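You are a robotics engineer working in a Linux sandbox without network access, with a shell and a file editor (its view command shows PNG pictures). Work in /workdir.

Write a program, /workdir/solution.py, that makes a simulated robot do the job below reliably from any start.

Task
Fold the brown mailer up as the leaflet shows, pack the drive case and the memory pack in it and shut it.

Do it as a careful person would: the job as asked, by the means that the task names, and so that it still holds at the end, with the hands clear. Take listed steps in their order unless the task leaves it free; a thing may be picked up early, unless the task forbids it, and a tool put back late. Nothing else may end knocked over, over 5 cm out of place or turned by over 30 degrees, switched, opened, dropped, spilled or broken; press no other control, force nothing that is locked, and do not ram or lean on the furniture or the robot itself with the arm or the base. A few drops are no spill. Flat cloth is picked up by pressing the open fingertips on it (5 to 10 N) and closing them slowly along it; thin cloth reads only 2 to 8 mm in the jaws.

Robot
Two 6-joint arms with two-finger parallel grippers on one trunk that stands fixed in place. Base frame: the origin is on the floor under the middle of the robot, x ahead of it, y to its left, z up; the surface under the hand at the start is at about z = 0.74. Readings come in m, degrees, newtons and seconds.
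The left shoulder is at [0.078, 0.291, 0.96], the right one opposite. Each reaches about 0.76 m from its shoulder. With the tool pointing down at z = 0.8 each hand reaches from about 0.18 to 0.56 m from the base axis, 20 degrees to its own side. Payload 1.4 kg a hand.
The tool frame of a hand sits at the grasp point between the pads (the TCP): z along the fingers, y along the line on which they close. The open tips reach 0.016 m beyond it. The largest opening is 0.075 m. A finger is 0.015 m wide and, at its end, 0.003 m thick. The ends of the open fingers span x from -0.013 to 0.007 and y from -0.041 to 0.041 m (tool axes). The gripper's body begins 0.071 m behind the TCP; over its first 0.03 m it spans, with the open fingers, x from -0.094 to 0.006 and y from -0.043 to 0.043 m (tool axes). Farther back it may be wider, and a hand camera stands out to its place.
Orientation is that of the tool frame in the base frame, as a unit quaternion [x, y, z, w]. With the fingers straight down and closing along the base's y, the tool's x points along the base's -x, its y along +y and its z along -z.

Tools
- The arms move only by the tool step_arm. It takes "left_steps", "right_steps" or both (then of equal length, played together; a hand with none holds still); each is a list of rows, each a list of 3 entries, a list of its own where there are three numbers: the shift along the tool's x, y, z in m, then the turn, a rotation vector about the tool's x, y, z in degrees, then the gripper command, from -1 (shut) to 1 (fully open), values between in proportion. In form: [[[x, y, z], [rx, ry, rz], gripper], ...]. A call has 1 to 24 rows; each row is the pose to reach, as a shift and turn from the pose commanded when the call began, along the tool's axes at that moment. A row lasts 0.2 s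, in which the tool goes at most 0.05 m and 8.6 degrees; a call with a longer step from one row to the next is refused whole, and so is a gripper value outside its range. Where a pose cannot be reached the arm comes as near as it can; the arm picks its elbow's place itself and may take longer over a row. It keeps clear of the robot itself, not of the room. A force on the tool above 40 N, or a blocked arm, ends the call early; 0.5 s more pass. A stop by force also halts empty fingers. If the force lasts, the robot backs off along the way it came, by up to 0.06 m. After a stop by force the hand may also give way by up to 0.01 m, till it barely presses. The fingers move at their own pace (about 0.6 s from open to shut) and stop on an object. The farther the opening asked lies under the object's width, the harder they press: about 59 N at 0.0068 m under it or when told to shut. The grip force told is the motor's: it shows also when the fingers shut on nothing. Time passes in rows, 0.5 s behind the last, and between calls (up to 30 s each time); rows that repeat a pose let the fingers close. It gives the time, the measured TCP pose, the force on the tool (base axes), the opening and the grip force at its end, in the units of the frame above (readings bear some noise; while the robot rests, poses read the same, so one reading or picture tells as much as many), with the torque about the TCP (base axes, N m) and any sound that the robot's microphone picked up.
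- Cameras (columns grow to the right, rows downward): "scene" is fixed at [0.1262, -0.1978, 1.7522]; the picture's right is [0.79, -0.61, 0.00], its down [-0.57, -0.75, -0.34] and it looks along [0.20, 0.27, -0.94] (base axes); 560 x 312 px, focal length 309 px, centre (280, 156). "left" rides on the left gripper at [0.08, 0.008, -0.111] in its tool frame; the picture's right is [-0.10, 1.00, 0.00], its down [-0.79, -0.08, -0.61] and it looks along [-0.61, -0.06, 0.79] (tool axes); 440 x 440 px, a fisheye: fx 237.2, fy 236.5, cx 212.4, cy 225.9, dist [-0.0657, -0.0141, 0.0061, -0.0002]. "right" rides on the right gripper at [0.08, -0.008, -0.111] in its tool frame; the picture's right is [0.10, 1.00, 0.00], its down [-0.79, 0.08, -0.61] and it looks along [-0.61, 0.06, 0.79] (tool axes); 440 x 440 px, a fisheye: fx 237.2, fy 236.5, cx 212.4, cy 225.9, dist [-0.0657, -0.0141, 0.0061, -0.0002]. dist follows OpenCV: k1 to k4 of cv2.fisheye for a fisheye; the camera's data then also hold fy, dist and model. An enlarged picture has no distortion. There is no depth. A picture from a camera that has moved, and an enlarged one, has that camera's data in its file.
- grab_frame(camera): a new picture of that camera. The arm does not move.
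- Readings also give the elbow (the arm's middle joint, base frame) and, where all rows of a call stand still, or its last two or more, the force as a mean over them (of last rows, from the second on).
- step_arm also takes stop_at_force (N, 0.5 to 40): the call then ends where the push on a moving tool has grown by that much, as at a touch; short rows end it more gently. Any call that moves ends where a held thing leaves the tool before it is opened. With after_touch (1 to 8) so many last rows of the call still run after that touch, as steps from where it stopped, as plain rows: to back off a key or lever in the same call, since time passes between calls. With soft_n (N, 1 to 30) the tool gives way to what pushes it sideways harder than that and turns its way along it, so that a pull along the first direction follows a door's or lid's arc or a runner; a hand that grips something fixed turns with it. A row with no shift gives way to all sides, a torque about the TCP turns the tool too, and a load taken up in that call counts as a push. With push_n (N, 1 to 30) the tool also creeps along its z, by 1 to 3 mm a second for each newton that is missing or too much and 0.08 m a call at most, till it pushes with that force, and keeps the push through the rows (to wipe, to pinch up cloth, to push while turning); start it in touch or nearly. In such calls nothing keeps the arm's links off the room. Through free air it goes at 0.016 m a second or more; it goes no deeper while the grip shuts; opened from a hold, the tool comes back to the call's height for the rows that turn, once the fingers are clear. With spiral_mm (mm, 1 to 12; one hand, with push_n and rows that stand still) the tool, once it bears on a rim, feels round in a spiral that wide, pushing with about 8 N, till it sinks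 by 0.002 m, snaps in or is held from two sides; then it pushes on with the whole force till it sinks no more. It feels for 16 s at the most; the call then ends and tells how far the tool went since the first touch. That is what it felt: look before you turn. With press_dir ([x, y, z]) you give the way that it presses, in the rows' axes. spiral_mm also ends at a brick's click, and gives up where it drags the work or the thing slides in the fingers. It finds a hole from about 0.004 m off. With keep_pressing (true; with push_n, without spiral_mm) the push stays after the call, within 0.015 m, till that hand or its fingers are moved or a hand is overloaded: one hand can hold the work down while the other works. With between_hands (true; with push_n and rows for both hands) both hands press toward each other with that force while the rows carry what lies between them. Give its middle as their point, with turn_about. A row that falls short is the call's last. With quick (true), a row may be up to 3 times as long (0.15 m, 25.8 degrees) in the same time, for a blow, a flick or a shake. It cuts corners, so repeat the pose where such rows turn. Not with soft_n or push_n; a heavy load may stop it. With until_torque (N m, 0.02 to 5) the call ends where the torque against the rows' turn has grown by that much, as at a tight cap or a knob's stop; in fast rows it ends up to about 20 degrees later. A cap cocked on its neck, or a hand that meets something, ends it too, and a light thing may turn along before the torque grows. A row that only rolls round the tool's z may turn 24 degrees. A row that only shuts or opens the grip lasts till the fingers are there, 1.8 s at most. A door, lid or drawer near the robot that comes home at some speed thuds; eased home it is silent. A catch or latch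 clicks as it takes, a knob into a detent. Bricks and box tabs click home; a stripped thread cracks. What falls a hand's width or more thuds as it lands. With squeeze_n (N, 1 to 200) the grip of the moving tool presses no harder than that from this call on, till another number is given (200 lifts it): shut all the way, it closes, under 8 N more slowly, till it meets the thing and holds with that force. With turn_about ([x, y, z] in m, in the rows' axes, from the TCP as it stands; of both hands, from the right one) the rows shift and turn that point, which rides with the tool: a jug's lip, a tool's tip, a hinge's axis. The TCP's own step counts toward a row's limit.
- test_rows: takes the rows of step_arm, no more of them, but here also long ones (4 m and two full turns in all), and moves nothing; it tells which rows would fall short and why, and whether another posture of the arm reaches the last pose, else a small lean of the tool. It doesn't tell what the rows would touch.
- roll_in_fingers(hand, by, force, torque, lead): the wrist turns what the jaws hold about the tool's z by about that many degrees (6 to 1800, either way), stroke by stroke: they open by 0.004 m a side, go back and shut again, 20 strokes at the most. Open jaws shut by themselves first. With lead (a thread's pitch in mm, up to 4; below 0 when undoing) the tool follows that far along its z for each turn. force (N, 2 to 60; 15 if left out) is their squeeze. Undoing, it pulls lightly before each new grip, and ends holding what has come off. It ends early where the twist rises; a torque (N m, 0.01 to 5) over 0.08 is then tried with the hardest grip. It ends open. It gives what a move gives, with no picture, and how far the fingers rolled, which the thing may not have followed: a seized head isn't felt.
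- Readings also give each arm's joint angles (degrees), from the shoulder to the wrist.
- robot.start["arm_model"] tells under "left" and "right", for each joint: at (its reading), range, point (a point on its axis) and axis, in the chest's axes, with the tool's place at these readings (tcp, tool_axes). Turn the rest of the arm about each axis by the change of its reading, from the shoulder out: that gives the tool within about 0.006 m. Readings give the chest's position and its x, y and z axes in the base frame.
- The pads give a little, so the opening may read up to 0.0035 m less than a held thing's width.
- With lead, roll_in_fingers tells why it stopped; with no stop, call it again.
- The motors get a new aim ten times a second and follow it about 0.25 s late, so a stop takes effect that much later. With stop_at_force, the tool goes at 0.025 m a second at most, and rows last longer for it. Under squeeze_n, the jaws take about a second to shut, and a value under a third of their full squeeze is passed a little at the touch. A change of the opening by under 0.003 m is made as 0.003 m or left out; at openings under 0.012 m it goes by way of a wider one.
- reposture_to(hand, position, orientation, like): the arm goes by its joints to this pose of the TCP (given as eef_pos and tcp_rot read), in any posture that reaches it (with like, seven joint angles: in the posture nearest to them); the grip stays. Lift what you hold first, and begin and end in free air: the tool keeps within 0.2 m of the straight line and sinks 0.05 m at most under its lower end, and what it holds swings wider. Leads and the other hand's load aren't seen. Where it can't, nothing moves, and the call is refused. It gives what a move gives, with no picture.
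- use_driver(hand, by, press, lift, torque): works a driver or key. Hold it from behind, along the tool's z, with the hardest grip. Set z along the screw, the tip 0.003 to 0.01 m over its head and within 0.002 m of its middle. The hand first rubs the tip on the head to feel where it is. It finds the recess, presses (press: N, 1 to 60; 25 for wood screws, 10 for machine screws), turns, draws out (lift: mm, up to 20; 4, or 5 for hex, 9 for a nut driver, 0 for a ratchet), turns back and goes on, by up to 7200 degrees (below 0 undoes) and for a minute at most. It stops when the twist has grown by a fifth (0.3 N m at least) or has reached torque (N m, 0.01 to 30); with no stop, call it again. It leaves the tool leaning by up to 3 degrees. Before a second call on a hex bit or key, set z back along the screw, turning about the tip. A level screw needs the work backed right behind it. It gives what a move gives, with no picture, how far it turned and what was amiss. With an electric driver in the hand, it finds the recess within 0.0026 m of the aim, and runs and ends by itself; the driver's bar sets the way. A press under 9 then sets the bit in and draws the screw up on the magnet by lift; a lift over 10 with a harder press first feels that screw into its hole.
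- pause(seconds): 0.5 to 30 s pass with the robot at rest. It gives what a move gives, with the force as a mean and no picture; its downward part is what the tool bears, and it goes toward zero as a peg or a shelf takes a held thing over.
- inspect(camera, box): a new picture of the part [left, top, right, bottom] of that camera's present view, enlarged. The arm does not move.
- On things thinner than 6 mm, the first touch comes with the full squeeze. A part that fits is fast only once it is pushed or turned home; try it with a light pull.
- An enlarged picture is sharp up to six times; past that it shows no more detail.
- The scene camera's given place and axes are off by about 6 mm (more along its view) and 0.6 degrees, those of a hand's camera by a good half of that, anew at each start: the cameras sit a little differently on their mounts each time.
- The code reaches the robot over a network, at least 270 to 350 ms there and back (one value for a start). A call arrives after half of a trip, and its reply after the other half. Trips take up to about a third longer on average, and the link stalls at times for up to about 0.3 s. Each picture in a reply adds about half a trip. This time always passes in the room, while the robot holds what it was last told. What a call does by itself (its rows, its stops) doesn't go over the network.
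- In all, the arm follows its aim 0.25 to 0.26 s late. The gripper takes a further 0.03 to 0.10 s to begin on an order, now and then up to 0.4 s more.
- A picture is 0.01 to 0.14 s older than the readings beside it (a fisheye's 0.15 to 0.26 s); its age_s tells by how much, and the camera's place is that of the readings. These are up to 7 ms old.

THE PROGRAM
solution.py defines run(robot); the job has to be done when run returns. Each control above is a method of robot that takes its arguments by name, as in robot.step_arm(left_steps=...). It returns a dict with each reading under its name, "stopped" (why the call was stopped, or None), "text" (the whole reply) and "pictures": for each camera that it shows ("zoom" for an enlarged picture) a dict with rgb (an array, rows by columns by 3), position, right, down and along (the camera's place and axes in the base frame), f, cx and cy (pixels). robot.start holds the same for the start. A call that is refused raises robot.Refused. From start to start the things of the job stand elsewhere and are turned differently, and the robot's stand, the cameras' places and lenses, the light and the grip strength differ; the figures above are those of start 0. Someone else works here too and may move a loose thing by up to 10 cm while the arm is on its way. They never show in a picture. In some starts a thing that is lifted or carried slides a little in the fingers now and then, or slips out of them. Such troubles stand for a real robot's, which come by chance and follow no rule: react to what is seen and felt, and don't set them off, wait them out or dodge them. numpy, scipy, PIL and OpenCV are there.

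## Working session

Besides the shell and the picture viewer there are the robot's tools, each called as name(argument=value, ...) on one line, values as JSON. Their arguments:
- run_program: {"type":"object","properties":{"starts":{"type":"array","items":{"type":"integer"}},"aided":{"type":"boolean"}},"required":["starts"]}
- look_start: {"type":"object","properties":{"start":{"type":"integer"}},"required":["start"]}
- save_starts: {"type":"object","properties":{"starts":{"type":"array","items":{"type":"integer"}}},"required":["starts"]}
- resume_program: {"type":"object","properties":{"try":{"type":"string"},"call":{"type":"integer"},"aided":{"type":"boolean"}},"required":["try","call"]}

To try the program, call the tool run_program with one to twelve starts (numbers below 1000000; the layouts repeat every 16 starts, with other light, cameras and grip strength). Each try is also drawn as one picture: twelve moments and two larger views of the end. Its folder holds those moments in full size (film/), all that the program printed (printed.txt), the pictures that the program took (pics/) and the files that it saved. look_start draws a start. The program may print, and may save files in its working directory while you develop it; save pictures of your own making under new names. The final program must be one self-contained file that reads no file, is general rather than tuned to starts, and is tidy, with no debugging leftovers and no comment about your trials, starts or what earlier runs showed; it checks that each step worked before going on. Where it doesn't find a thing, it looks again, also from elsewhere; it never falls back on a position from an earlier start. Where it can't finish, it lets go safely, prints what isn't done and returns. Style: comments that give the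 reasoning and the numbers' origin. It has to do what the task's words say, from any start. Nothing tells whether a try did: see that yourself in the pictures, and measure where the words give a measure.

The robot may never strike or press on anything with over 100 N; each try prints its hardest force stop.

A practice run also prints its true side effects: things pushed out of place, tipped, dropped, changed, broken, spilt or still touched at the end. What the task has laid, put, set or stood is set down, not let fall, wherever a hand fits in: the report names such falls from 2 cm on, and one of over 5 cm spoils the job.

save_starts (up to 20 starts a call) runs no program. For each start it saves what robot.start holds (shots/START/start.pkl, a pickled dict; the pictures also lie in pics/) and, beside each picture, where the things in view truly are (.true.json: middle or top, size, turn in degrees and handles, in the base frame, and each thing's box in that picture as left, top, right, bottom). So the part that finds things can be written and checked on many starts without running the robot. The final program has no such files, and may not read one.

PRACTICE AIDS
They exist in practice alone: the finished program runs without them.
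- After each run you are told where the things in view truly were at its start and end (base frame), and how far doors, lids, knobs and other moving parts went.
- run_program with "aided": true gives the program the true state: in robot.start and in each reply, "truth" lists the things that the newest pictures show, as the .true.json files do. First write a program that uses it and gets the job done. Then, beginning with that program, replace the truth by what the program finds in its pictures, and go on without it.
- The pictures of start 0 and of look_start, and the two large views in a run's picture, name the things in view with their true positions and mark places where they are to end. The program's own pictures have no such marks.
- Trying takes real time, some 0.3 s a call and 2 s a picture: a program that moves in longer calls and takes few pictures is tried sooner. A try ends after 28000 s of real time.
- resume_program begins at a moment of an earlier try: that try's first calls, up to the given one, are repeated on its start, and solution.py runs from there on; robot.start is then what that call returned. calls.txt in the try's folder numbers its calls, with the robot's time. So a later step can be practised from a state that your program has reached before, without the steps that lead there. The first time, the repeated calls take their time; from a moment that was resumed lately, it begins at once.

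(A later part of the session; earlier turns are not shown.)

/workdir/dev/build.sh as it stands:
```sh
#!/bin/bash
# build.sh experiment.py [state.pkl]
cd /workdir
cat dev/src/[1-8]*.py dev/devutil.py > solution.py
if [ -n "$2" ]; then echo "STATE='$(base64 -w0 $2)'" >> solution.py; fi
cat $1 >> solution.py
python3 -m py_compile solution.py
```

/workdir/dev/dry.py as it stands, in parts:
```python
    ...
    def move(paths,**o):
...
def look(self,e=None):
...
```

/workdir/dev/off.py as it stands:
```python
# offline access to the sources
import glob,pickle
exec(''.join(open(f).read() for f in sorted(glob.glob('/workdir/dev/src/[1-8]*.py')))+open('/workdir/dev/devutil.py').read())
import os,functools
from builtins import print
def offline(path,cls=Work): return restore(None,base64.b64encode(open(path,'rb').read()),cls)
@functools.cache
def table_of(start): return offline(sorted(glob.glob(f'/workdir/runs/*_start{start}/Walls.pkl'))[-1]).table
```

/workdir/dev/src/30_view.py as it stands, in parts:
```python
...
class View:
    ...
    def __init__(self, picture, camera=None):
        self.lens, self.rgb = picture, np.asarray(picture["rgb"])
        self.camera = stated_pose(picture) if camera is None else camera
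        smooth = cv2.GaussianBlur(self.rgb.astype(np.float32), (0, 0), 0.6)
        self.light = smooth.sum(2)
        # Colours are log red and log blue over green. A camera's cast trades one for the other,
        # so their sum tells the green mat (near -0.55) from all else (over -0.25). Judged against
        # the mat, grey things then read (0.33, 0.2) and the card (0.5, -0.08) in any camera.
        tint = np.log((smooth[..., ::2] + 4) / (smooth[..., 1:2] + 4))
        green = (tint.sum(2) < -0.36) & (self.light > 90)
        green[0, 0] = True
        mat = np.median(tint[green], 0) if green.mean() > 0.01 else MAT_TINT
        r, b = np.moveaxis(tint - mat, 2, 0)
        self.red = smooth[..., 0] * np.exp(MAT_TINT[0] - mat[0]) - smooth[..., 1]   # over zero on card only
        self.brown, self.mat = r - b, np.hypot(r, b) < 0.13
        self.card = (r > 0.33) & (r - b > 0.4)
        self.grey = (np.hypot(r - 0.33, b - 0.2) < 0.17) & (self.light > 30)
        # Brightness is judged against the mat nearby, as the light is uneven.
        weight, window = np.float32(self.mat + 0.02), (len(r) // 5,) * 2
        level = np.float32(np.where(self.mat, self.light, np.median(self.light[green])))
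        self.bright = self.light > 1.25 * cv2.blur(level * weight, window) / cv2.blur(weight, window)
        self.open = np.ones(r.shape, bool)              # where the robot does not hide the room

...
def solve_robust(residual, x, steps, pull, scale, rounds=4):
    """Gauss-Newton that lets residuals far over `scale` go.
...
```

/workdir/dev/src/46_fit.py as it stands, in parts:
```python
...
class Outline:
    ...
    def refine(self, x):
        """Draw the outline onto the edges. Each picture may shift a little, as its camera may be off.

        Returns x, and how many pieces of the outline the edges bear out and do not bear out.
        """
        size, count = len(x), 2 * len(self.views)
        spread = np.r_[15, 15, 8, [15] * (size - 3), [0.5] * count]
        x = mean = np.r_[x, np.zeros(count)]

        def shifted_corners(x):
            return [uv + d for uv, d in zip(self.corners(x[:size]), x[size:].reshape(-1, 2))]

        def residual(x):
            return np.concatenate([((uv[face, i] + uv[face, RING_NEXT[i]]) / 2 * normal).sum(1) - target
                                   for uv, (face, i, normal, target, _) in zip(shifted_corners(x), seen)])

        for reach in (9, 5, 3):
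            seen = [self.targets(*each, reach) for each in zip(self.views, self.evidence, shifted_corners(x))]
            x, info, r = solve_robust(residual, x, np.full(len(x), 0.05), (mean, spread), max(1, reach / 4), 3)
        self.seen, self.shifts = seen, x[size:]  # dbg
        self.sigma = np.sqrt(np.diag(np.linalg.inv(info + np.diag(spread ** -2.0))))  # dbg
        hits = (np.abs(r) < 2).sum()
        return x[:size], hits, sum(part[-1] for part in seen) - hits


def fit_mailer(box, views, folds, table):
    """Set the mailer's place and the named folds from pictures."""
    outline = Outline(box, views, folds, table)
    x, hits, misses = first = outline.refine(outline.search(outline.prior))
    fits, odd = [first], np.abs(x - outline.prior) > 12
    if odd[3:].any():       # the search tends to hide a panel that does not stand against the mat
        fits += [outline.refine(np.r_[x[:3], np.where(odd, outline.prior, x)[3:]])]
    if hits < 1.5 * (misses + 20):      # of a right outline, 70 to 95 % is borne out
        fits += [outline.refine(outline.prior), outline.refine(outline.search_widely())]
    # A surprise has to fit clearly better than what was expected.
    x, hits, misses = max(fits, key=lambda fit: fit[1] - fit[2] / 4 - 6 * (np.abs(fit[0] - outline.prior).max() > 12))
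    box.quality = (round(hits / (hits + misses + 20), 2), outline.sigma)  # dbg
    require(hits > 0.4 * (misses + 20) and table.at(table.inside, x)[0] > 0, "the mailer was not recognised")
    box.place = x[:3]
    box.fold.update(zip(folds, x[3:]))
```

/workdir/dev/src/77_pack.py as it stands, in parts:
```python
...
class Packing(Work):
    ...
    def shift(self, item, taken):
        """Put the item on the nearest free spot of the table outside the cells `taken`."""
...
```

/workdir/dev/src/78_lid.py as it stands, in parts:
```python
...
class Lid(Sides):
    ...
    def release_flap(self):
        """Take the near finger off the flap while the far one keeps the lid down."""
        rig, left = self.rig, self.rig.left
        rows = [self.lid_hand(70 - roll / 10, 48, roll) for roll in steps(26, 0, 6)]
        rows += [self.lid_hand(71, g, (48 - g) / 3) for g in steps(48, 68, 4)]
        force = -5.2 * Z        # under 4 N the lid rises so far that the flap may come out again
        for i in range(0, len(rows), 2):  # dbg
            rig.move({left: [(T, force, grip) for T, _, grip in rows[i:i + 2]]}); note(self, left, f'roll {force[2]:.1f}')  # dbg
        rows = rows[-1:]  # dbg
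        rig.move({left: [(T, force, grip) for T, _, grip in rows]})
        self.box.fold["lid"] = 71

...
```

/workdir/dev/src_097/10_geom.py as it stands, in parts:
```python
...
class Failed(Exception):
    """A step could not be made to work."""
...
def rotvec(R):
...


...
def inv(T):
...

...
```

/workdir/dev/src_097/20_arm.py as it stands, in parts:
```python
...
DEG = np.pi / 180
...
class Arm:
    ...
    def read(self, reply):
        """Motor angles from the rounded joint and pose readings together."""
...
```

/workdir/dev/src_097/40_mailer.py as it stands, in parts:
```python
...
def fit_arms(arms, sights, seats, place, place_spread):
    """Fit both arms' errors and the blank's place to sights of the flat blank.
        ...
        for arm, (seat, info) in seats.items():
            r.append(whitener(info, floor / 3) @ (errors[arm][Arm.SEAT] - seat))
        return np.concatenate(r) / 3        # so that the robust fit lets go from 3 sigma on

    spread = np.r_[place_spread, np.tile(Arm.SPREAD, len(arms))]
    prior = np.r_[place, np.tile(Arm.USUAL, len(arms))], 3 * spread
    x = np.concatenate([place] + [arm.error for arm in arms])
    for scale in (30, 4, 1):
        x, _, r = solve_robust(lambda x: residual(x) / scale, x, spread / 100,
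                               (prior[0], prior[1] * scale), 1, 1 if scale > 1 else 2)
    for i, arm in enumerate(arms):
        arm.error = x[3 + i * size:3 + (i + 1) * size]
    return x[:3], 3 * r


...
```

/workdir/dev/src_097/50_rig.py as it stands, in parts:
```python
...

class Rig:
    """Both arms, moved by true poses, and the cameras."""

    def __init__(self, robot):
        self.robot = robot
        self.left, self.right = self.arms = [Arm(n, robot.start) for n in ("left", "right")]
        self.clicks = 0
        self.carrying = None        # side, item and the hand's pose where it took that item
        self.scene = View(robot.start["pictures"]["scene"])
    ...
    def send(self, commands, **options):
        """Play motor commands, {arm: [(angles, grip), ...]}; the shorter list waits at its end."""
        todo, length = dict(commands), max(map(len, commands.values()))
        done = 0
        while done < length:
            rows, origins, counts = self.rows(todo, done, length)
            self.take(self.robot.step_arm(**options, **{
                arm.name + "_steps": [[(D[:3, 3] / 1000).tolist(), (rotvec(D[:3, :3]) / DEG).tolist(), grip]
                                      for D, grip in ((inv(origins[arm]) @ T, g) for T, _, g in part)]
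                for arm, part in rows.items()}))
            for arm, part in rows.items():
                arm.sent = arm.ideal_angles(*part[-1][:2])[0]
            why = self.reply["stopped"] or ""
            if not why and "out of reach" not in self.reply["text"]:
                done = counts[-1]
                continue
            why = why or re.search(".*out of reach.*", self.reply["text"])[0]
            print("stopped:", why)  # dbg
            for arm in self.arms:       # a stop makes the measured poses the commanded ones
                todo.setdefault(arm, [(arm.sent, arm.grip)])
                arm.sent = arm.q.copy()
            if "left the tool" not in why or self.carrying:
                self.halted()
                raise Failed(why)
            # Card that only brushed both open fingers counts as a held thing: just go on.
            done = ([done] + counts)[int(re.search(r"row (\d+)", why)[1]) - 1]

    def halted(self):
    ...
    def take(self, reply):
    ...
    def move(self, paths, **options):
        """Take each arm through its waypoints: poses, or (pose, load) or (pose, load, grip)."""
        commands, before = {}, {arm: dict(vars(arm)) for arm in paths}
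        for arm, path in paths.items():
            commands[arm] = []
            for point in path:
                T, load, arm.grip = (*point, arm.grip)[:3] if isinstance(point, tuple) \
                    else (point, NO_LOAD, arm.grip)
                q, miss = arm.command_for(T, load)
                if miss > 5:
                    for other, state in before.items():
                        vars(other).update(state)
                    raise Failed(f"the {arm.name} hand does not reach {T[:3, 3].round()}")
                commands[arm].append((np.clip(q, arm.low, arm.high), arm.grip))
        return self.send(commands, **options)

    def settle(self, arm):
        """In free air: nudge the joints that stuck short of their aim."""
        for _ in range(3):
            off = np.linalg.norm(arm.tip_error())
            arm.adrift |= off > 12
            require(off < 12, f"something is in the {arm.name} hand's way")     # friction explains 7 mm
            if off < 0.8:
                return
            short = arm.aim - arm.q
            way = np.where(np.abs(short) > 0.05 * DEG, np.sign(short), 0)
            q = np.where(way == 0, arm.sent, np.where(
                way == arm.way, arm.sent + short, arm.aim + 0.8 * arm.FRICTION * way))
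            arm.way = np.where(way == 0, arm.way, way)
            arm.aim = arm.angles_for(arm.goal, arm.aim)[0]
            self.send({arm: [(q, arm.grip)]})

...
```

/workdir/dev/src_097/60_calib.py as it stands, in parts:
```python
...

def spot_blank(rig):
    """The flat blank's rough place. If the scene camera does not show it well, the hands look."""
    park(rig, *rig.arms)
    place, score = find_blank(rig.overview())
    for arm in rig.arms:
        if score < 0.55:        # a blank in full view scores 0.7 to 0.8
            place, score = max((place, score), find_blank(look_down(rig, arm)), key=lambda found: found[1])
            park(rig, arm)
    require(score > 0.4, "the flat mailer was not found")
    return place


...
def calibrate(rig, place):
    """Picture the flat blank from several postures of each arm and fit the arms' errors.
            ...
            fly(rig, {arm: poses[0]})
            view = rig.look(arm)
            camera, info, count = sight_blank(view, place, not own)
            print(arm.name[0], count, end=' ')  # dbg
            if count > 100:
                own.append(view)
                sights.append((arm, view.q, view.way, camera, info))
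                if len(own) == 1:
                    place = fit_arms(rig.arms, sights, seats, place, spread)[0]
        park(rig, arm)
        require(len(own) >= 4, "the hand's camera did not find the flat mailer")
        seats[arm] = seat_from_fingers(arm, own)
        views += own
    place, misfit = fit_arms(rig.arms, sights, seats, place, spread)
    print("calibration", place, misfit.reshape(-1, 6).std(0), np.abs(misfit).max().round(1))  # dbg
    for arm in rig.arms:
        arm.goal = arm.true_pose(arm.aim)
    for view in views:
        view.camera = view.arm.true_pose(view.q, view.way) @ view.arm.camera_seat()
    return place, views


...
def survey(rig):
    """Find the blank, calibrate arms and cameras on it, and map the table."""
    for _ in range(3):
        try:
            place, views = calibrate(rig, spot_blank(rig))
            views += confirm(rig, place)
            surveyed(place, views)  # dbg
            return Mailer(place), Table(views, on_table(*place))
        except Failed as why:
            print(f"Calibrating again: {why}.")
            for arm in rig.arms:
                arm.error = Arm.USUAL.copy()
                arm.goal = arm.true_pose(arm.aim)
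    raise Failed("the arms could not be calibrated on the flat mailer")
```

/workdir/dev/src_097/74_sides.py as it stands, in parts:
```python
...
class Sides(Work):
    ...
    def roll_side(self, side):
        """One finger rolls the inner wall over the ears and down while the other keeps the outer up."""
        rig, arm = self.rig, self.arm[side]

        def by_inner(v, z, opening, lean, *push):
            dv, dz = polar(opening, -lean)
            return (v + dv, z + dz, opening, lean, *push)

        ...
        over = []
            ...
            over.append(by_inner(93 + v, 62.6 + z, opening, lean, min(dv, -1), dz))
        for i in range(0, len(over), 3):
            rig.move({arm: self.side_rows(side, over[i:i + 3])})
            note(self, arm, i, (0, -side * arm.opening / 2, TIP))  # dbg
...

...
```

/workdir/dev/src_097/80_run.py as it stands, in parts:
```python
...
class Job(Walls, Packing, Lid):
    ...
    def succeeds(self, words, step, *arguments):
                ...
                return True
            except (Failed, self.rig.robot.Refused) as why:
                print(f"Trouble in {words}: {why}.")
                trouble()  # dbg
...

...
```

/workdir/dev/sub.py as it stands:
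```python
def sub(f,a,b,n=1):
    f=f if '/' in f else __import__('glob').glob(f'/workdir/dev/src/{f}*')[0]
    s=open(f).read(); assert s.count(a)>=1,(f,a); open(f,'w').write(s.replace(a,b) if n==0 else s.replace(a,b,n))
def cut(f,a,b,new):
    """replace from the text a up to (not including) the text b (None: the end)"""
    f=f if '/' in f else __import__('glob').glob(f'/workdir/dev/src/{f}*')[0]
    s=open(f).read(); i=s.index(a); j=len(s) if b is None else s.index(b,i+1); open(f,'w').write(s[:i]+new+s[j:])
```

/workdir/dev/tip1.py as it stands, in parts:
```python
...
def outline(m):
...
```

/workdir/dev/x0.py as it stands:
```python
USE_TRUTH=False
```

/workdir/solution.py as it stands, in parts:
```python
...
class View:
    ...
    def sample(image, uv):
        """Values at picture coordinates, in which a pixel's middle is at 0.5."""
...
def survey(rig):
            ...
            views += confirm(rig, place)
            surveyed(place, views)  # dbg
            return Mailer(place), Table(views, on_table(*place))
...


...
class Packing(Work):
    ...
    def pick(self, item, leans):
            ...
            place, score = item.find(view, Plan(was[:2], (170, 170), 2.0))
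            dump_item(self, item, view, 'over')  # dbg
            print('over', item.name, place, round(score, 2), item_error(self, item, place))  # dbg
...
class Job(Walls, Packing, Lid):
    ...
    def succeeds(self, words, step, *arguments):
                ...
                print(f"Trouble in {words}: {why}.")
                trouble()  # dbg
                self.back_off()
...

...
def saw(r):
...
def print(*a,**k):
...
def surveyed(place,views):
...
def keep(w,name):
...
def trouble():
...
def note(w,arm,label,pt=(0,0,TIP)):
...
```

```bash
cd /workdir && export OMP_NUM_THREADS=1 && cat > dev/final.py <<'EOF'
# builds the final solution.py: sources without the debug lines
import glob,re,ast,builtins,sys
text=''.join(open(f).read() for f in sorted(glob.glob('/workdir/dev/src/[1-8]*.py')))
text=''.join(l for l in text.splitlines(True) if not l.rstrip().endswith('# dbg'))
text=re.sub(r'\n{4,}','\n\n\n',text)
text=re.sub(r'\n+(# -{20})',r'\n\n\n\1',text).rstrip()+'\n'
out=(sys.argv[1:] or ['/workdir/solution.py'])[0]
open(out,'w').write(text)
tree=ast.parse(text)
for w in ('truth','note(','keep(','saw(','trouble(','dump_item','surveyed(','open(','pickle','dbg','TODO'):
    for i,l in enumerate(text.splitlines()):
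        if w in l: print('LEFT',w,i+1,l.strip()[:120])
names=[n.id for n in ast.walk(tree) if isinstance(n,ast.Name) and isinstance(n.ctx,ast.Load)]+[n.attr for n in ast.walk(tree) if isinstance(n,ast.Attribute) and isinstance(n.ctx,ast.Load)]
defs={n.name for n in ast.walk(tree) if isinstance(n,(ast.FunctionDef,ast.ClassDef))}|{n.id for n in ast.walk(tree) if isinstance(n,ast.Name) and isinstance(n.ctx,ast.Store)}|{n.attr for n in ast.walk(tree) if isinstance(n,ast.Attribute) and isinstance(n.ctx,ast.Store)}|{(a.asname or a.name) for n in ast.walk(tree) if isinstance(n,(ast.Import,ast.ImportFrom)) for a in n.names}
args={n.arg for n in ast.walk(tree) if isinstance(n,ast.arg)}|{n.name for n in ast.walk(tree) if isinstance(n,ast.ExceptHandler)}
print('unused',sorted(defs-set(names)))
print('undefined',sorted({n.id for n in ast.walk(tree) if isinstance(n,ast.Name)}-defs-args-set(dir(builtins))))
for f in ast.walk(tree):
    if isinstance(f,ast.FunctionDef):
        used={n.id for n in ast.walk(f) if isinstance(n,ast.Name) and isinstance(n.ctx,ast.Load)}
        un=({a.arg for a in f.args.args}|{n.id for n in ast.walk(f) if isinstance(n,ast.Name) and isinstance(n.ctx,ast.Store)})-used-{'self','_'}
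        if un: print('unused in',f.name,un)
print(len(text.splitlines()),'lines; long:',[i+1 for i,l in enumerate(text.splitlines()) if len(l)>120])
EOF
python3 dev/final.py /tmp/final.py; cat dev/src/10_geom.py dev/src/20_arm.py dev/src/55_free.py
```

```text
unused ['_', '__init__', 'grey', 'misfit', 'run']
undefined []
unused in calibrate {'misfit'}
unused in refine {'info'}
2473 lines; long: [833, 1781]
import re
from contextlib import suppress

import cv2
import numpy as np
from scipy.ndimage import map_coordinates
from scipy.spatial import cKDTree
from scipy.spatial.transform import Rotation

# Lengths are in mm throughout; metres appear only where the robot is spoken to.
TABLE = 740.0
X, Y, Z = np.eye(3)


class Failed(Exception):
    """A step could not be made to work."""


def require(condition, otherwise):
    if not condition:
        raise Failed(otherwise)


# ------------------------------------------------------------------ geometry

def unit(v):
    v = np.asarray(v, float)
    return v / np.linalg.norm(v, axis=-1, keepdims=True)


def cross(a, b):
    """np.cross without its overhead, which would dominate the arm's kinematics."""
    return a[..., [1, 2, 0]] * b[..., [2, 0, 1]] - a[..., [2, 0, 1]] * b[..., [1, 2, 0]]


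def spin(v):
    """Rotation matrix of a rotation vector (radians)."""
    a = np.sqrt(v @ v)
    if a < 1e-12:
        return np.eye(3)
    x, y, z = v / a
    k = np.array([[0, -z, y], [z, 0, -x], [-y, x, 0]])
    return np.eye(3) + np.sin(a) * k + (1 - np.cos(a)) * k @ k


def rot(axis, deg):
    return spin(unit(axis) * np.radians(deg))


def rotvec(R):
    v = np.array([R[2, 1] - R[1, 2], R[0, 2] - R[2, 0], R[1, 0] - R[0, 1]]) / 2
    s, c = np.sqrt(v @ v), (np.trace(R) - 1) / 2
    if c < -0.9:
        return Rotation.from_matrix(R).as_rotvec()
    return v if s < 1e-9 else v * np.arctan2(s, c) / s


def pose(p=(0, 0, 0), R=None):
    T = np.eye(4)
    T[:3, 3] = p
    if R is not None:
        T[:3, :3] = R
    return T


def twist(d):
    """Pose from a shift and a rotation vector."""
    return pose(d[:3], spin(d[3:]))


def inv(T):
    return pose(-T[:3, :3].T @ T[:3, 3], T[:3, :3].T)


def apply(T, P):
    return np.asarray(P, float) @ T[:3, :3].T + T[:3, 3]


def gap(A, B):
    """Shift and rotation vector, in the outer frame's axes, that take pose A to pose B."""
    return np.r_[B[:3, 3] - A[:3, 3], rotvec(B[:3, :3] @ A[:3, :3].T)]


def blend(A, B, f):
    d = gap(A, B) * f
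    return pose(A[:3, 3] + d[:3], spin(d[3:]) @ A[:3, :3])


def apart(A, B):
    """Distance (mm) and angle (degrees) between two poses."""
    d = gap(A, B)
    return np.linalg.norm(d[:3]), np.degrees(np.linalg.norm(d[3:]))


def shifted(T, d):
    return pose(d) @ T


def polar(r, deg):
    return r * np.cos(deg * DEG), r * np.sin(deg * DEG)


def steps(first, last, most):
    """Even steps of at most `most` from after `first` up to `last`."""
    return np.linspace(first, last, max(1, int(np.ceil(abs(last - first) / most))) + 1)[1:]


def grid(*spans, step):
    """Points that fill a box, given as a (low, high) span for each axis."""
    axes = [np.linspace(a, b, int(np.ceil((b - a) / step)) + 1) for a, b in spans]
    return np.stack(np.meshgrid(*axes), -1).reshape(-1, len(spans))


def on_table(x, y, yaw):
    return pose((x, y, TABLE), rot(Z, yaw))


def place_of(F):
    return np.r_[F[:2, 3], np.degrees(np.arctan2(F[1, 0] - F[0, 1], F[0, 0] + F[1, 1]))]


def wrap(deg, period=360):
    return (deg + period / 2) % period - period / 2


def along_edges(chains, step):
    """Evenly spaced points on polylines, with the direction of the line at each."""
    points, ways = [], []
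    for chain in chains:
        for a, b in zip(np.array(chain[:-1], float), np.array(chain[1:], float)):
            n = max(1, int(np.linalg.norm(b - a) / step))
            points += [a + (b - a) * (i + 0.5) / n for i in range(n)]
            ways += [unit(b - a)] * n
    return np.array(points), np.array(ways)


# ------------------------------------------------------------------ the arms

DEG = np.pi / 180
JOINTS = [0, 1, 3, 4, 5, 6]      # the third of the seven listed joints does not exist


class Arm:
    """One arm: the kinematics that its readings follow, and where it truly is.

    The readings come from the motors. The true hand differs from them by what `error` holds:
    the place of the arm's foot (6), the joints' zeros (6), the camera's seat on the hand (6),
    the joints' sag per N m of weight (6) and their play (6). It is fitted anew at each start.
    """
    FOOT, ZERO, SEAT, SAG, PLAY = (slice(6 * i, 6 * i + 6) for i in range(5))
    # Usual values and spreads of the errors; the seat's are those given for the hand cameras.
    USUAL = np.r_[0, 0, 0, 0, -.7 * DEG, np.zeros(13), np.array([0, .06, .05, .4, .4, 0]) * DEG,
                  np.array([.16, .05, .01, .11, .09, .08]) * DEG]
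    SPREAD = np.r_[[12] * 3, np.array([.2, .5, .2, .8, .8, .8, 2.5, 2.5, 2.5]) * DEG,
                   [3.5] * 3, [.3 * DEG] * 3, np.array([.001, .02, .03, .1, .15, .001]) * DEG,
                   [.025 * DEG] * 6]
    # A moving joint trails its command by its friction over its stiffness.
    FRICTION = np.array([.24, .76, .56, .40, .44, .44]) * DEG
    STIFFNESS = np.array([80, 80, 80, 10, 10, 10])                   # N m / rad

    def __init__(self, name, start):
        self.name, self.side = name, 1 if name == "left" else -1
        model, chest = start["arm_model"][name], np.array(start["chest position"])
        self.home = np.radians(model["at"])[JOINTS]
        self.low, self.high = np.radians(model["range"])[JOINTS].T
        self.low[2] = 28 * DEG              # the elbow is straight at 14 degrees
        self.points = (np.array(model["point"])[JOINTS] + chest) * 1000
        self.axes = unit(np.array(model["axis"])[JOINTS])
        self.tool = pose((model["tcp"] + chest) * 1000,
                         Rotation.from_matrix(np.array(model["tool_axes"]).T).as_matrix())
        self.mount = inv(self.tool) @ stated_pose(start["pictures"][name])
        self.error = self.USUAL.copy()
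        self.q = self.home.copy()           # motor angles as last read
        self.aim = self.home.copy()         # motor angles wanted at the end of the last move
        self.sent = self.home.copy()        # motor angles commanded to get there
        self.way = np.zeros(6)              # the way each joint last went
        self.goal = self.tool.copy()        # true pose wanted at the end of the last move
        self.load = np.zeros(3)             # force (N) with which the hand is meant to press
        self.adrift = False                 # after a stop, `sent` is known only roughly
        self.grip, self.opening = 1.0, start[name + "_opening"] * 1000

    def chain(self, q):
        """Tool pose, joint points and joint axes of the ideal arm."""
        R, t, points, axes = np.eye(3), np.zeros(3), np.empty((6, 3)), np.empty((6, 3))
        for i in range(6):
            points[i], axes[i] = R @ self.points[i] + t, R @ self.axes[i]
            R = R @ spin(self.axes[i] * (q[i] - self.home[i]))
            t = points[i] - R @ self.points[i]
        return pose(t, R) @ self.tool, points, axes

    def jacobian(self, q):
        T, points, axes = self.chain(q)
        return T, np.vstack([cross(axes, T[:3, 3] - points).T, axes.T])

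    def weight_torques(self, q):
        """N m on each joint from point masses (kg) for upper arm, forearm, wrist and hand."""
        T, points, axes = self.chain(q)
        masses = (((points[1] + points[2]) / 2, 1.2, 2), ((points[2] + points[3]) / 2, 0.9, 3),
                  (points[4], 0.45, 4), (apply(T, (-40, 0, -110)), 0.9, 6))
        torque = np.zeros(6)
        for at, kg, n in masses:
            torque[:n] -= 9.81e-3 * kg * cross(axes[:n], at - points[:n])[:, 2]
        return torque

    def bend(self, q, way, error, torque=None):
        """How far the links are from the motors' angles."""
        torque = self.weight_torques(q) if torque is None else torque
        # Play is taken up behind the motion in the big joints, by the hand's weight in the wrist.
        slack = np.r_[-way[:3], np.tanh(torque[3:] / 0.05)]
        return error[self.ZERO] + error[self.SAG] * torque + error[self.PLAY] * slack

    @staticmethod
    def foot(error):
        middle = pose((400, 0, TABLE))      # turned about the work, so shifts and turns decouple
        return middle @ twist(error[Arm.FOOT]) @ inv(middle)

    def true_pose(self, q=None, way=None, error=None, torque=None):
        q, way = self.q if q is None else q, self.way if way is None else way
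        error = self.error if error is None else error
        return self.foot(error) @ self.chain(q + self.bend(q, way, error, torque))[0]

    def camera_seat(self, error=None):
        return self.mount @ twist((self.error if error is None else error)[self.SEAT])

    def ideal_angles(self, T, q):
        """Angles near q, up to 0.3 rad past the stops, that put the ideal arm at T, and the miss (about mm)."""
        weight = np.array([1, 1, 1, 200, 200, 200])
        for _ in range(40):
            now, J = self.jacobian(q)
            miss, J = gap(now, T) * weight, J * weight[:, None]
            step = np.linalg.solve(J.T @ J + 20 * np.eye(6), J.T @ miss)
            new = np.clip(q + step * min(1, 0.35 / (np.abs(step).max() + 1e-12)), self.low - 0.3, self.high + 0.3)
            done, q = np.abs(new - q).max() < 2e-5, new
            if done:
                break
        return q, np.linalg.norm(miss)

    def angles_for(self, T, q):
        """Motor angles near q that truly put the hand at T, and the miss."""
        ideal = inv(self.foot(self.error)) @ T
        links, miss = self.ideal_angles(ideal, q)
        if miss > 1:        # from a stretched posture the search may not get away
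            links, miss = min((links, miss), self.ideal_angles(ideal, self.home), key=lambda found: found[1])
        exact = links - self.bend(links, self.way, self.error)
        if miss < 1 and np.all((exact > self.low + DEG) & (exact < self.high - DEG)):
            return exact, miss
        return min((self.within_stops(T, np.clip(first, self.low + DEG, self.high - DEG)) for first in (exact, q)),
                   key=lambda found: found[1])

    def within_stops(self, T, q):
        """With a joint at its stop, the fingertips keep their place and the hand's attitude gives.

        A miss of 5 then stands for 8 degrees.
        """
        low, high, tip = self.low + DEG, self.high - DEG, pose(TIP * Z)
        weight = np.array([1, 1, 1, 35, 35, 35])
        for _ in range(25):
            now, J = self.true_pose(q) @ tip, self.jacobian(q)[1]
            J[:3] += cross(J[3:].T, TIP * now[:3, 2]).T
            miss, J = gap(now, T @ tip) * weight, J * weight[:, None]
            J *= np.where(J.T @ miss > 0, q < high, q > low)
            step = np.linalg.solve(J.T @ J + 200 * np.eye(6), J.T @ miss)
            q = np.clip(q + step * min(1, 0.35 / (np.abs(step).max() + 1e-12)), low, high)
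            if np.abs(step).max() < 2e-4:
                break
        return q, np.linalg.norm(miss)

    def read(self, reply):
        """Motor angles from the rounded joint and pose readings together."""
        q = np.radians(reply[self.name + "_joint angles"])[JOINTS]
        T = pose(np.array(reply[self.name + "_eef_pos"]) * 1000,
                 Rotation.from_quat(reply[self.name + "_tcp_rot"]).as_matrix())
        now, J = self.jacobian(q)
        weight = 1 / np.array([.15, .15, .15, 6e-4, 6e-4, 6e-4])
        J = J * weight[:, None]
        self.q = q + np.linalg.solve(J.T @ J + np.eye(6) / (.03 * DEG) ** 2,
                                     J.T @ (gap(now, T) * weight))
        self.opening = reply[self.name + "_opening"] * 1000
        self.force = np.array(reply[self.name + "_ft_force"])
        self.torque = np.array(reply[self.name + "_ft_torque"])

    def command_for(self, T, load):
        """Motor command that brings the hand to T next, pressing with `load` (N) at the tips.

        Each joint is led by its friction in the way it has to go, so that it does not trail.
        """
        q, miss = self.angles_for(T, self.aim)
        turn = q - self.aim
        way = np.where(np.abs(turn) > 0.04 * DEG, np.sign(turn), self.way)
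        q = q + self.error[self.PLAY] * np.r_[(way - self.way)[:3], 0, 0, 0]
        self.aim, self.way, self.goal, self.load = q, way, T, np.asarray(load, float)
        return q + 0.85 * self.FRICTION * way + self.give(q, self.load), miss

    def loaded_pose(self):
        """The true pose, with the sag from what the hand now presses on."""
        pushed = self.jacobian(self.q)[1].T @ np.r_[self.force / 1000, self.torque]
        return self.true_pose(torque=self.weight_torques(self.q) + pushed)

    def tip(self):
        return apply(self.true_pose(), (0, 0, TIP))

    def tip_error(self):
        return self.tip() - apply(self.goal, (0, 0, TIP))

    def give(self, q, load):
        """Turn of the soft joints under a force (N) at the fingertips, and a torque (N m) if given."""
        T, points, axes = self.chain(q)
        levers = np.c_[cross(axes, apply(T, (0, 0, TIP)) - points) / 1000, axes]
        return levers[:, :len(load)] @ load / self.STIFFNESS


# ------------------------------------------------------------------ free air

# The hand's shape in the tool frame, from its stated sizes and its own camera's pictures.
# A finger is a blade: straight on the camera's side, sloping to the motor on the other.
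FINGER = np.array([(x, y, z) for z in (16, 8, 0, -10, -20, -30, -40, -50, -60, -70)
                   for x, in grid((np.interp(z, (-50, -28, 16), (-94, -48, -5)), 6.5), step=14)
                   for y in (0, np.interp(z, (-62, -45, -16, 16), (30, 21, 8.7, 2.4)))])
HOUSING = [grid((-94, 6), (-48, 48), (-105, -71), step=20),         # the fingers' runners
           grid((-78, -10), (-34, 34), (-160, -105), step=24),      # the motor
           grid((-10, 70), (-8, 8), (-135, -118), step=20),         # the camera's stalk
           grid((70, 100), (-24, 24), (-138, -102), step=18)]       # the camera
# Spheres (middle, radius) that the robot keeps clear of its own stand, as test_rows tells.
GUARDED = np.array([(86, 7, -121, 33), (30, 0, -128, 30), (-34, 0, -60, 85), (-35, 0, -155, 57),
                    (0, -32, 0, 35), (0, 32, 0, 35)], float)


def hand_parts(opening):
    finger = FINGER + opening / 2 * Y
    return [finger, finger * (1, -1, 1), *HOUSING]


def hand_points(T, opening):
    return apply(T, np.concatenate(hand_parts(opening)))


def forearm_points(arm, q, first=2):
    """Points along the middle of the forearm and the wrist, which are 38 mm thick about it."""
    T, joints, _ = arm.chain(q + arm.bend(q, arm.way, arm.error))
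    line = apply(arm.foot(arm.error), [*joints[first:5], apply(T, (-44, 0, -150))])
    return along_edges([line], 25)[0]


def hide_arm(view, arm, T):
    """Mark the part of the picture that the arm, with its hand at T, covers."""
    mask, eye = np.zeros(view.open.shape, np.uint8), view.camera[:3, 3]
    for part in hand_parts(arm.opening):
        P = apply(T, part)
        if np.linalg.norm(P - eye, axis=1).min() > 30 and ((P - eye) @ view.camera[:3, 2]).min() > 0:
            cv2.fillConvexPoly(mask, cv2.convexHull(np.int32(view.project(P))), 1)
    P = forearm_points(arm, arm.q, 1)
    for uv, away in zip(view.project(P), P - eye):
        if away @ view.camera[:3, 2] > 50:
            cv2.circle(mask, tuple(map(int, uv)), int(view.lens["f"] * 50 / np.linalg.norm(away)), 1, -1)
    view.open &= cv2.dilate(mask, np.ones((9, 9))) == 0


def gap_to_stand(T):
    P = apply(T, GUARDED[:, :3])
    a, b = P[:, 0] - 146, np.abs(P[:, 2] - 824) - 26
    inside = np.minimum(np.maximum(a, b), 0)
    return (np.hypot(np.maximum(a, 0), np.maximum(b, 0)) + inside - GUARDED[:, 3]).min()


def free_way(rig, arm, T, things, held=np.empty((0, 3)), wanted=22.0):
    """Poses that take the arm to T, `wanted` mm clear of the points `things` and of the robot.

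    Near an end that is itself closer, the way only must not get any closer than that.
    """
    other = rig.arms[arm is rig.left]
    opening = max(arm.opening, 37.5 * (arm.grip + 1))
    solids = ((cKDTree(things), 0), (cKDTree(hand_points(other.goal, other.opening)), 12),
              (cKDTree(forearm_points(other, other.aim)), 45))

    def gaps(P, q):
        hand, links = np.r_[hand_points(P, opening), apply(P, held)], forearm_points(arm, q)
        near = [min(tree.query(hand, distance_upper_bound=110)[0].min(),
                    tree.query(links, distance_upper_bound=150)[0].min() - 38) - radius
                for tree, radius in solids]
        return np.array([*near, gap_to_stand(P), hand[:, 2].min() - TABLE])

    ends = gaps(arm.goal, arm.aim), gaps(T, arm.angles_for(T, arm.aim)[0])
    needed, best = np.minimum(*ends) - 4, (-np.inf, None)
    detours = [np.array([back, out * arm.side, up]) for up in (0, 45, 90, 150, 220)
               for out in (0, 70, 150) for back in (0, -70)]
    for detour in sorted(detours, key=np.linalg.norm):
        level = max(arm.goal[2, 3], T[2, 3])
        stops = [shifted(P, detour + (level - P[2, 3]) * Z) for P in (arm.goal, T)]
        stops = [T] if not detour.any() else stops + [T]
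        way, start, q = [], arm.goal, arm.aim
        for stop in stops:
            leg, q = swing(arm, start, q, stop)
            way, start = way + leg, stop
        worst = -np.inf if any(miss > 4.5 for *_, miss in way) else np.inf
        tips = np.array([P[:3, 3] for P, *_ in way])
        from_ends = np.linalg.norm(tips[:, None] - [arm.goal[:3, 3], T[:3, 3]], axis=2).min(1)
        for (P, q, _), mm in zip(way, from_ends):
            if worst < best[0]:
                break
            worst = min(worst, (gaps(P, q) - np.minimum(needed + 0.1 * mm, wanted)).min())
        if best[1] is None or worst > best[0] + 1.5 or worst >= 0:
            best = worst, way
        if worst >= 0:
            break
    print("      way", arm.name, len(best[1]), round(best[0], 1), detour) if best[0] < 0 else None  # dbg
    require(best[0] > -8, f"the {arm.name} hand has no free way")
    return [P for P, *_ in best[1]]


def swing(arm, A, q, B, speed=24):
    """The way from pose A, at angles q, to pose B: the tips go straight, the joints turn evenly.

    Returns (pose, angles, miss) for each row, and the angles at B.
    """
    goal = arm.angles_for(B, q)[0]
    ends = [apply(P, TIP * Z) for P in (A, B)]

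    def at(f):
        R = B[:3, :3] if f == 1 else arm.true_pose(q + (goal - q) * f)[:3, :3]
        return pose(ends[0] + (ends[1] - ends[0]) * f - TIP * R[:, 2], R)

    coarse = [at(f) for f in np.linspace(0, 1, 5)]
    n = 4 * max(max(mm / speed, deg / 7.5) for mm, deg in map(apart, coarse, coarse[1:]))
    rows = []
    for f in steps(0, 1, 1 / max(n, 1)):
        rows.append((at(f), *arm.angles_for(at(f), q + (goal - q) * f)))
    return rows, goal
```

```bash
cd /workdir && export OMP_NUM_THREADS=1 && grep -n "# dbg" dev/src/*.py | grep -v "^[^ ]* *\(note\|print\|saw\|keep\|trouble\|dump_item\|surveyed\)(" | cut -c1-170; python3 - <<'EOF'
exec(open('dev/sub.py').read())
sub('78','''        for i in range(0, len(rows), 2):  # dbg
            rig.move({left: [(T, force, grip) for T, _, grip in rows[i:i + 2]]}); note(self, left, f'roll {force[2]:.1f}')  # dbg
        rows = rows[-1:]  # dbg
        rig.move({left: [(T, force, grip) for T, _, grip in rows]})
''','''        for i in range(0, len(rows), 2):        # short calls let the soft arm keep up
            rig.move({left: [(T, force, grip) for T, _, grip in rows[i:i + 2]]})
            note(self, left, f'roll {force[2]:.1f}')  # dbg
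''')
sub('74','''        for i in range(0, len(over), 3):
''','''        for i in range(0, len(over), 3):        # short calls let the soft arm keep up
''')
sub('30','''        self.grey = (np.hypot(r - 0.33, b - 0.2) < 0.17) & (self.light > 30)
''','')
sub('46','''            x, info, r = solve_robust(residual, x, np.full''','''            x, _, r = solve_robust(residual, x, np.full''')
sub('46','''        self.sigma = np.sqrt(np.diag(np.linalg.inv(info + np.diag(spread ** -2.0))))  # dbg
''','')
sub('46',', outline.sigma)',', 0)')
sub('40','''        x, _, r = solve_robust(lambda x: residual(x) / scale, x, spread / 100,
                               (prior[0], prior[1] * scale), 1, 1 if scale > 1 else 2)
''','''        x = solve_robust(lambda x: residual(x) / scale, x, spread / 100,
                         (prior[0], prior[1] * scale), 1, 1 if scale > 1 else 2)[0]
    D.misfit = 3 * residual(x)  # dbg
''')
sub('40','    return x[:3], 3 * r\n','    return x[:3]\n')
sub('60','place = fit_arms(rig.arms, sights, seats, place, spread)[0]','place = fit_arms(rig.arms, sights, seats, place, spread)')
sub('60','    place, misfit = fit_arms(','    place = fit_arms(')
sub('60','misfit.reshape(-1, 6).std(0), np.abs(misfit)','D.misfit.reshape(-1, 6).std(0), np.abs(D.misfit)')
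sub('60','''def spot_blank(rig):
    """The flat blank's rough place. If the scene camera does not show it well, the hands look."""
''','''def spot_blank(rig, doubt):
    """The flat blank's rough place. In doubt, or if the scene camera does not show it well, the hands look too."""
''')
sub('60','''        if score < 0.55:        # a blank''','''        if doubt or score < 0.55:       # a blank''')
sub('60','''    for _ in range(3):
        try:
            place, views = calibrate(rig, spot_blank(rig))''','''    for attempt in range(3):
        try:
            place, views = calibrate(rig, spot_blank(rig, attempt > 0))''')
sub('50','''            self.take(self.robot.step_arm(**options, **{
                arm.name + "_steps": [[(D[:3, 3] / 1000).tolist(), (rotvec(D[:3, :3]) / DEG).tolist(), grip]
                                      for D, grip in ((inv(origins[arm]) @ T, g) for T, _, g in part)]
                for arm, part in rows.items()}))
''','''            try:
                self.take(self.robot.step_arm(**options, **{
                    arm.name + "_steps": [step_row(inv(origins[arm]) @ T, grip) for T, _, grip in part]
                    for arm, part in rows.items()}))
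            except self.robot.Refused as refusal:
                self.halted()
                raise Failed(refusal) from refusal
''')
sub('50','''class Rig:''','''def step_row(shift, grip):
    """A row of step_arm, from a pose in the frame of the tool as it was last commanded."""
    return [(shift[:3, 3] / 1000).tolist(), (rotvec(shift[:3, :3]) / DEG).tolist(), grip]


class Rig:''')
sub('50','        return self.send(commands, **options)\n','        self.send(commands, **options)\n')
sub('80','''            except (Failed, self.rig.robot.Refused) as why:
''','''            except (Failed, ValueError) as why:     # the latter from a fit that had nothing to go on
''')
sub('60','        except Failed as why:\n            print(f"Calibrating','        except (Failed, ValueError) as why:\n            print(f"Calibrating')
sub('10','import re\n','''"""Folds the brown mailer up as its leaflet shows, packs the memory pack and the drive case, and shuts it.

The arms are soft and their readings are some degrees off, so both are first calibrated with their
own cameras on the flat blank, whose shape is known. From then on the program moves true poses, and
it presses by leading the soft joints. Folded card springs back to 0.6 of the angle it was held at,
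so each crease is overbent. Every step is checked, by fitting a model of the half-folded mailer to
three cameras' pictures, by the jaws' opening or by a click, and is begun anew if it failed.
"""
import re
''')
EOF
grep -n "D = \|D\[" dev/src/*.py | head; python3 dev/final.py /tmp/final.py;  awk 'length>120' /tmp/final.py; dev/build.sh dev/x0.py; python3 dev/dry.py 8
```

```text
dev/src/46_fit.py:99:        self.seen, self.shifts = seen, x[size:]  # dbg
dev/src/46_fit.py:100:        self.sigma = np.sqrt(np.diag(np.linalg.inv(info + np.diag(spread ** -2.0))))  # dbg
dev/src/46_fit.py:116:    box.quality = (round(hits / (hits + misses + 20), 2), outline.sigma)  # dbg
dev/src/78_lid.py:247:        for i in range(0, len(rows), 2):  # dbg
dev/src/78_lid.py:248:            rig.move({left: [(T, force, grip) for T, _, grip in rows[i:i + 2]]}); note(self, left, f'roll {force[2]:.1f}')  # dbg
dev/src/78_lid.py:249:        rows = rows[-1:]  # dbg
dev/src/20_arm.py:18:    SPREAD = np.r_[[12] * 3, np.array([.2, .5, .2, .8, .8, .8, 2.5, 2.5, 2.5]) * DEG,
dev/src/40_mailer.py:137:    x, prior = np.zeros(6), (np.zeros(6), Arm.SPREAD[Arm.SEAT])
dev/src/40_mailer.py:171:            D = from_seen @ to_blank @ arm.true_pose(q, way, e, torque) @ arm.camera_seat(e)
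dev/src/50_rig.py:4:NO_LOAD = np.zeros(3)
dev/src/55_free.py:13:GUARDED = np.array([(86, 7, -121, 33), (30, 0, -128, 30), (-34, 0, -60, 85), (-35, 0, -155, 57),
dev/src/55_free.py:48:    P = apply(T, GUARDED[:, :3])
dev/src/55_free.py:51:    return (np.hypot(np.maximum(a, 0), np.maximum(b, 0)) + inside - GUARDED[:, 3]).min()
dev/src/72_walls.py:10:    PAD = np.array([0, 38.1, TIP])          # the end of a pad of the open hand
dev/src/78_lid.py:10:    HELD = 45       # the folded flap's angle while a hand holds the mailer by it: clear of the wings
unused ['_', '__init__', 'run']
undefined []
2489 lines; long: [840, 1796]
        card, other = (view.sample(np.float32(m & view.open), line) for m in (view.card, ~view.card & (view.light > 90)))
            (96, 60, 6, 1.3), (96, 68, 14, 1.3), (95, 74, 22, 1.3), (93 + v, 62.6 + z, 30, 1), (93 + v, 62.6 + z, 30, 0.5))])})
8 450 dri->[536. 352. -10.] {'squeeze_wing/r/miss': -1}
```

```bash
cd /workdir && export OMP_NUM_THREADS=1 && python3 - <<'EOF'
exec(open('dev/sub.py').read())
sub('46','''        card, other = (view.sample(np.float32(m & view.open), line) for m in (view.card, ~view.card & (view.light > 90)))
''','''        card, other = (view.sample(np.float32(kind & view.open), line)
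                       for kind in (view.card, ~view.card & (view.light > 90)))
''')
sub('74','''            (96, 60, 6, 1.3), (96, 68, 14, 1.3), (95, 74, 22, 1.3), (93 + v, 62.6 + z, 30, 1), (93 + v, 62.6 + z, 30, 0.5))])})
''','''            (96, 60, 6, 1.3), (96, 68, 14, 1.3), (95, 74, 22, 1.3),
            (93 + v, 62.6 + z, 30, 1), (93 + v, 62.6 + z, 30, 0.5))])})
''')
EOF
python3 dev/final.py /tmp/final.py; dev/build.sh dev/x0.py
```

```text
unused ['_', '__init__', 'run']
undefined []
2491 lines; long: []
```

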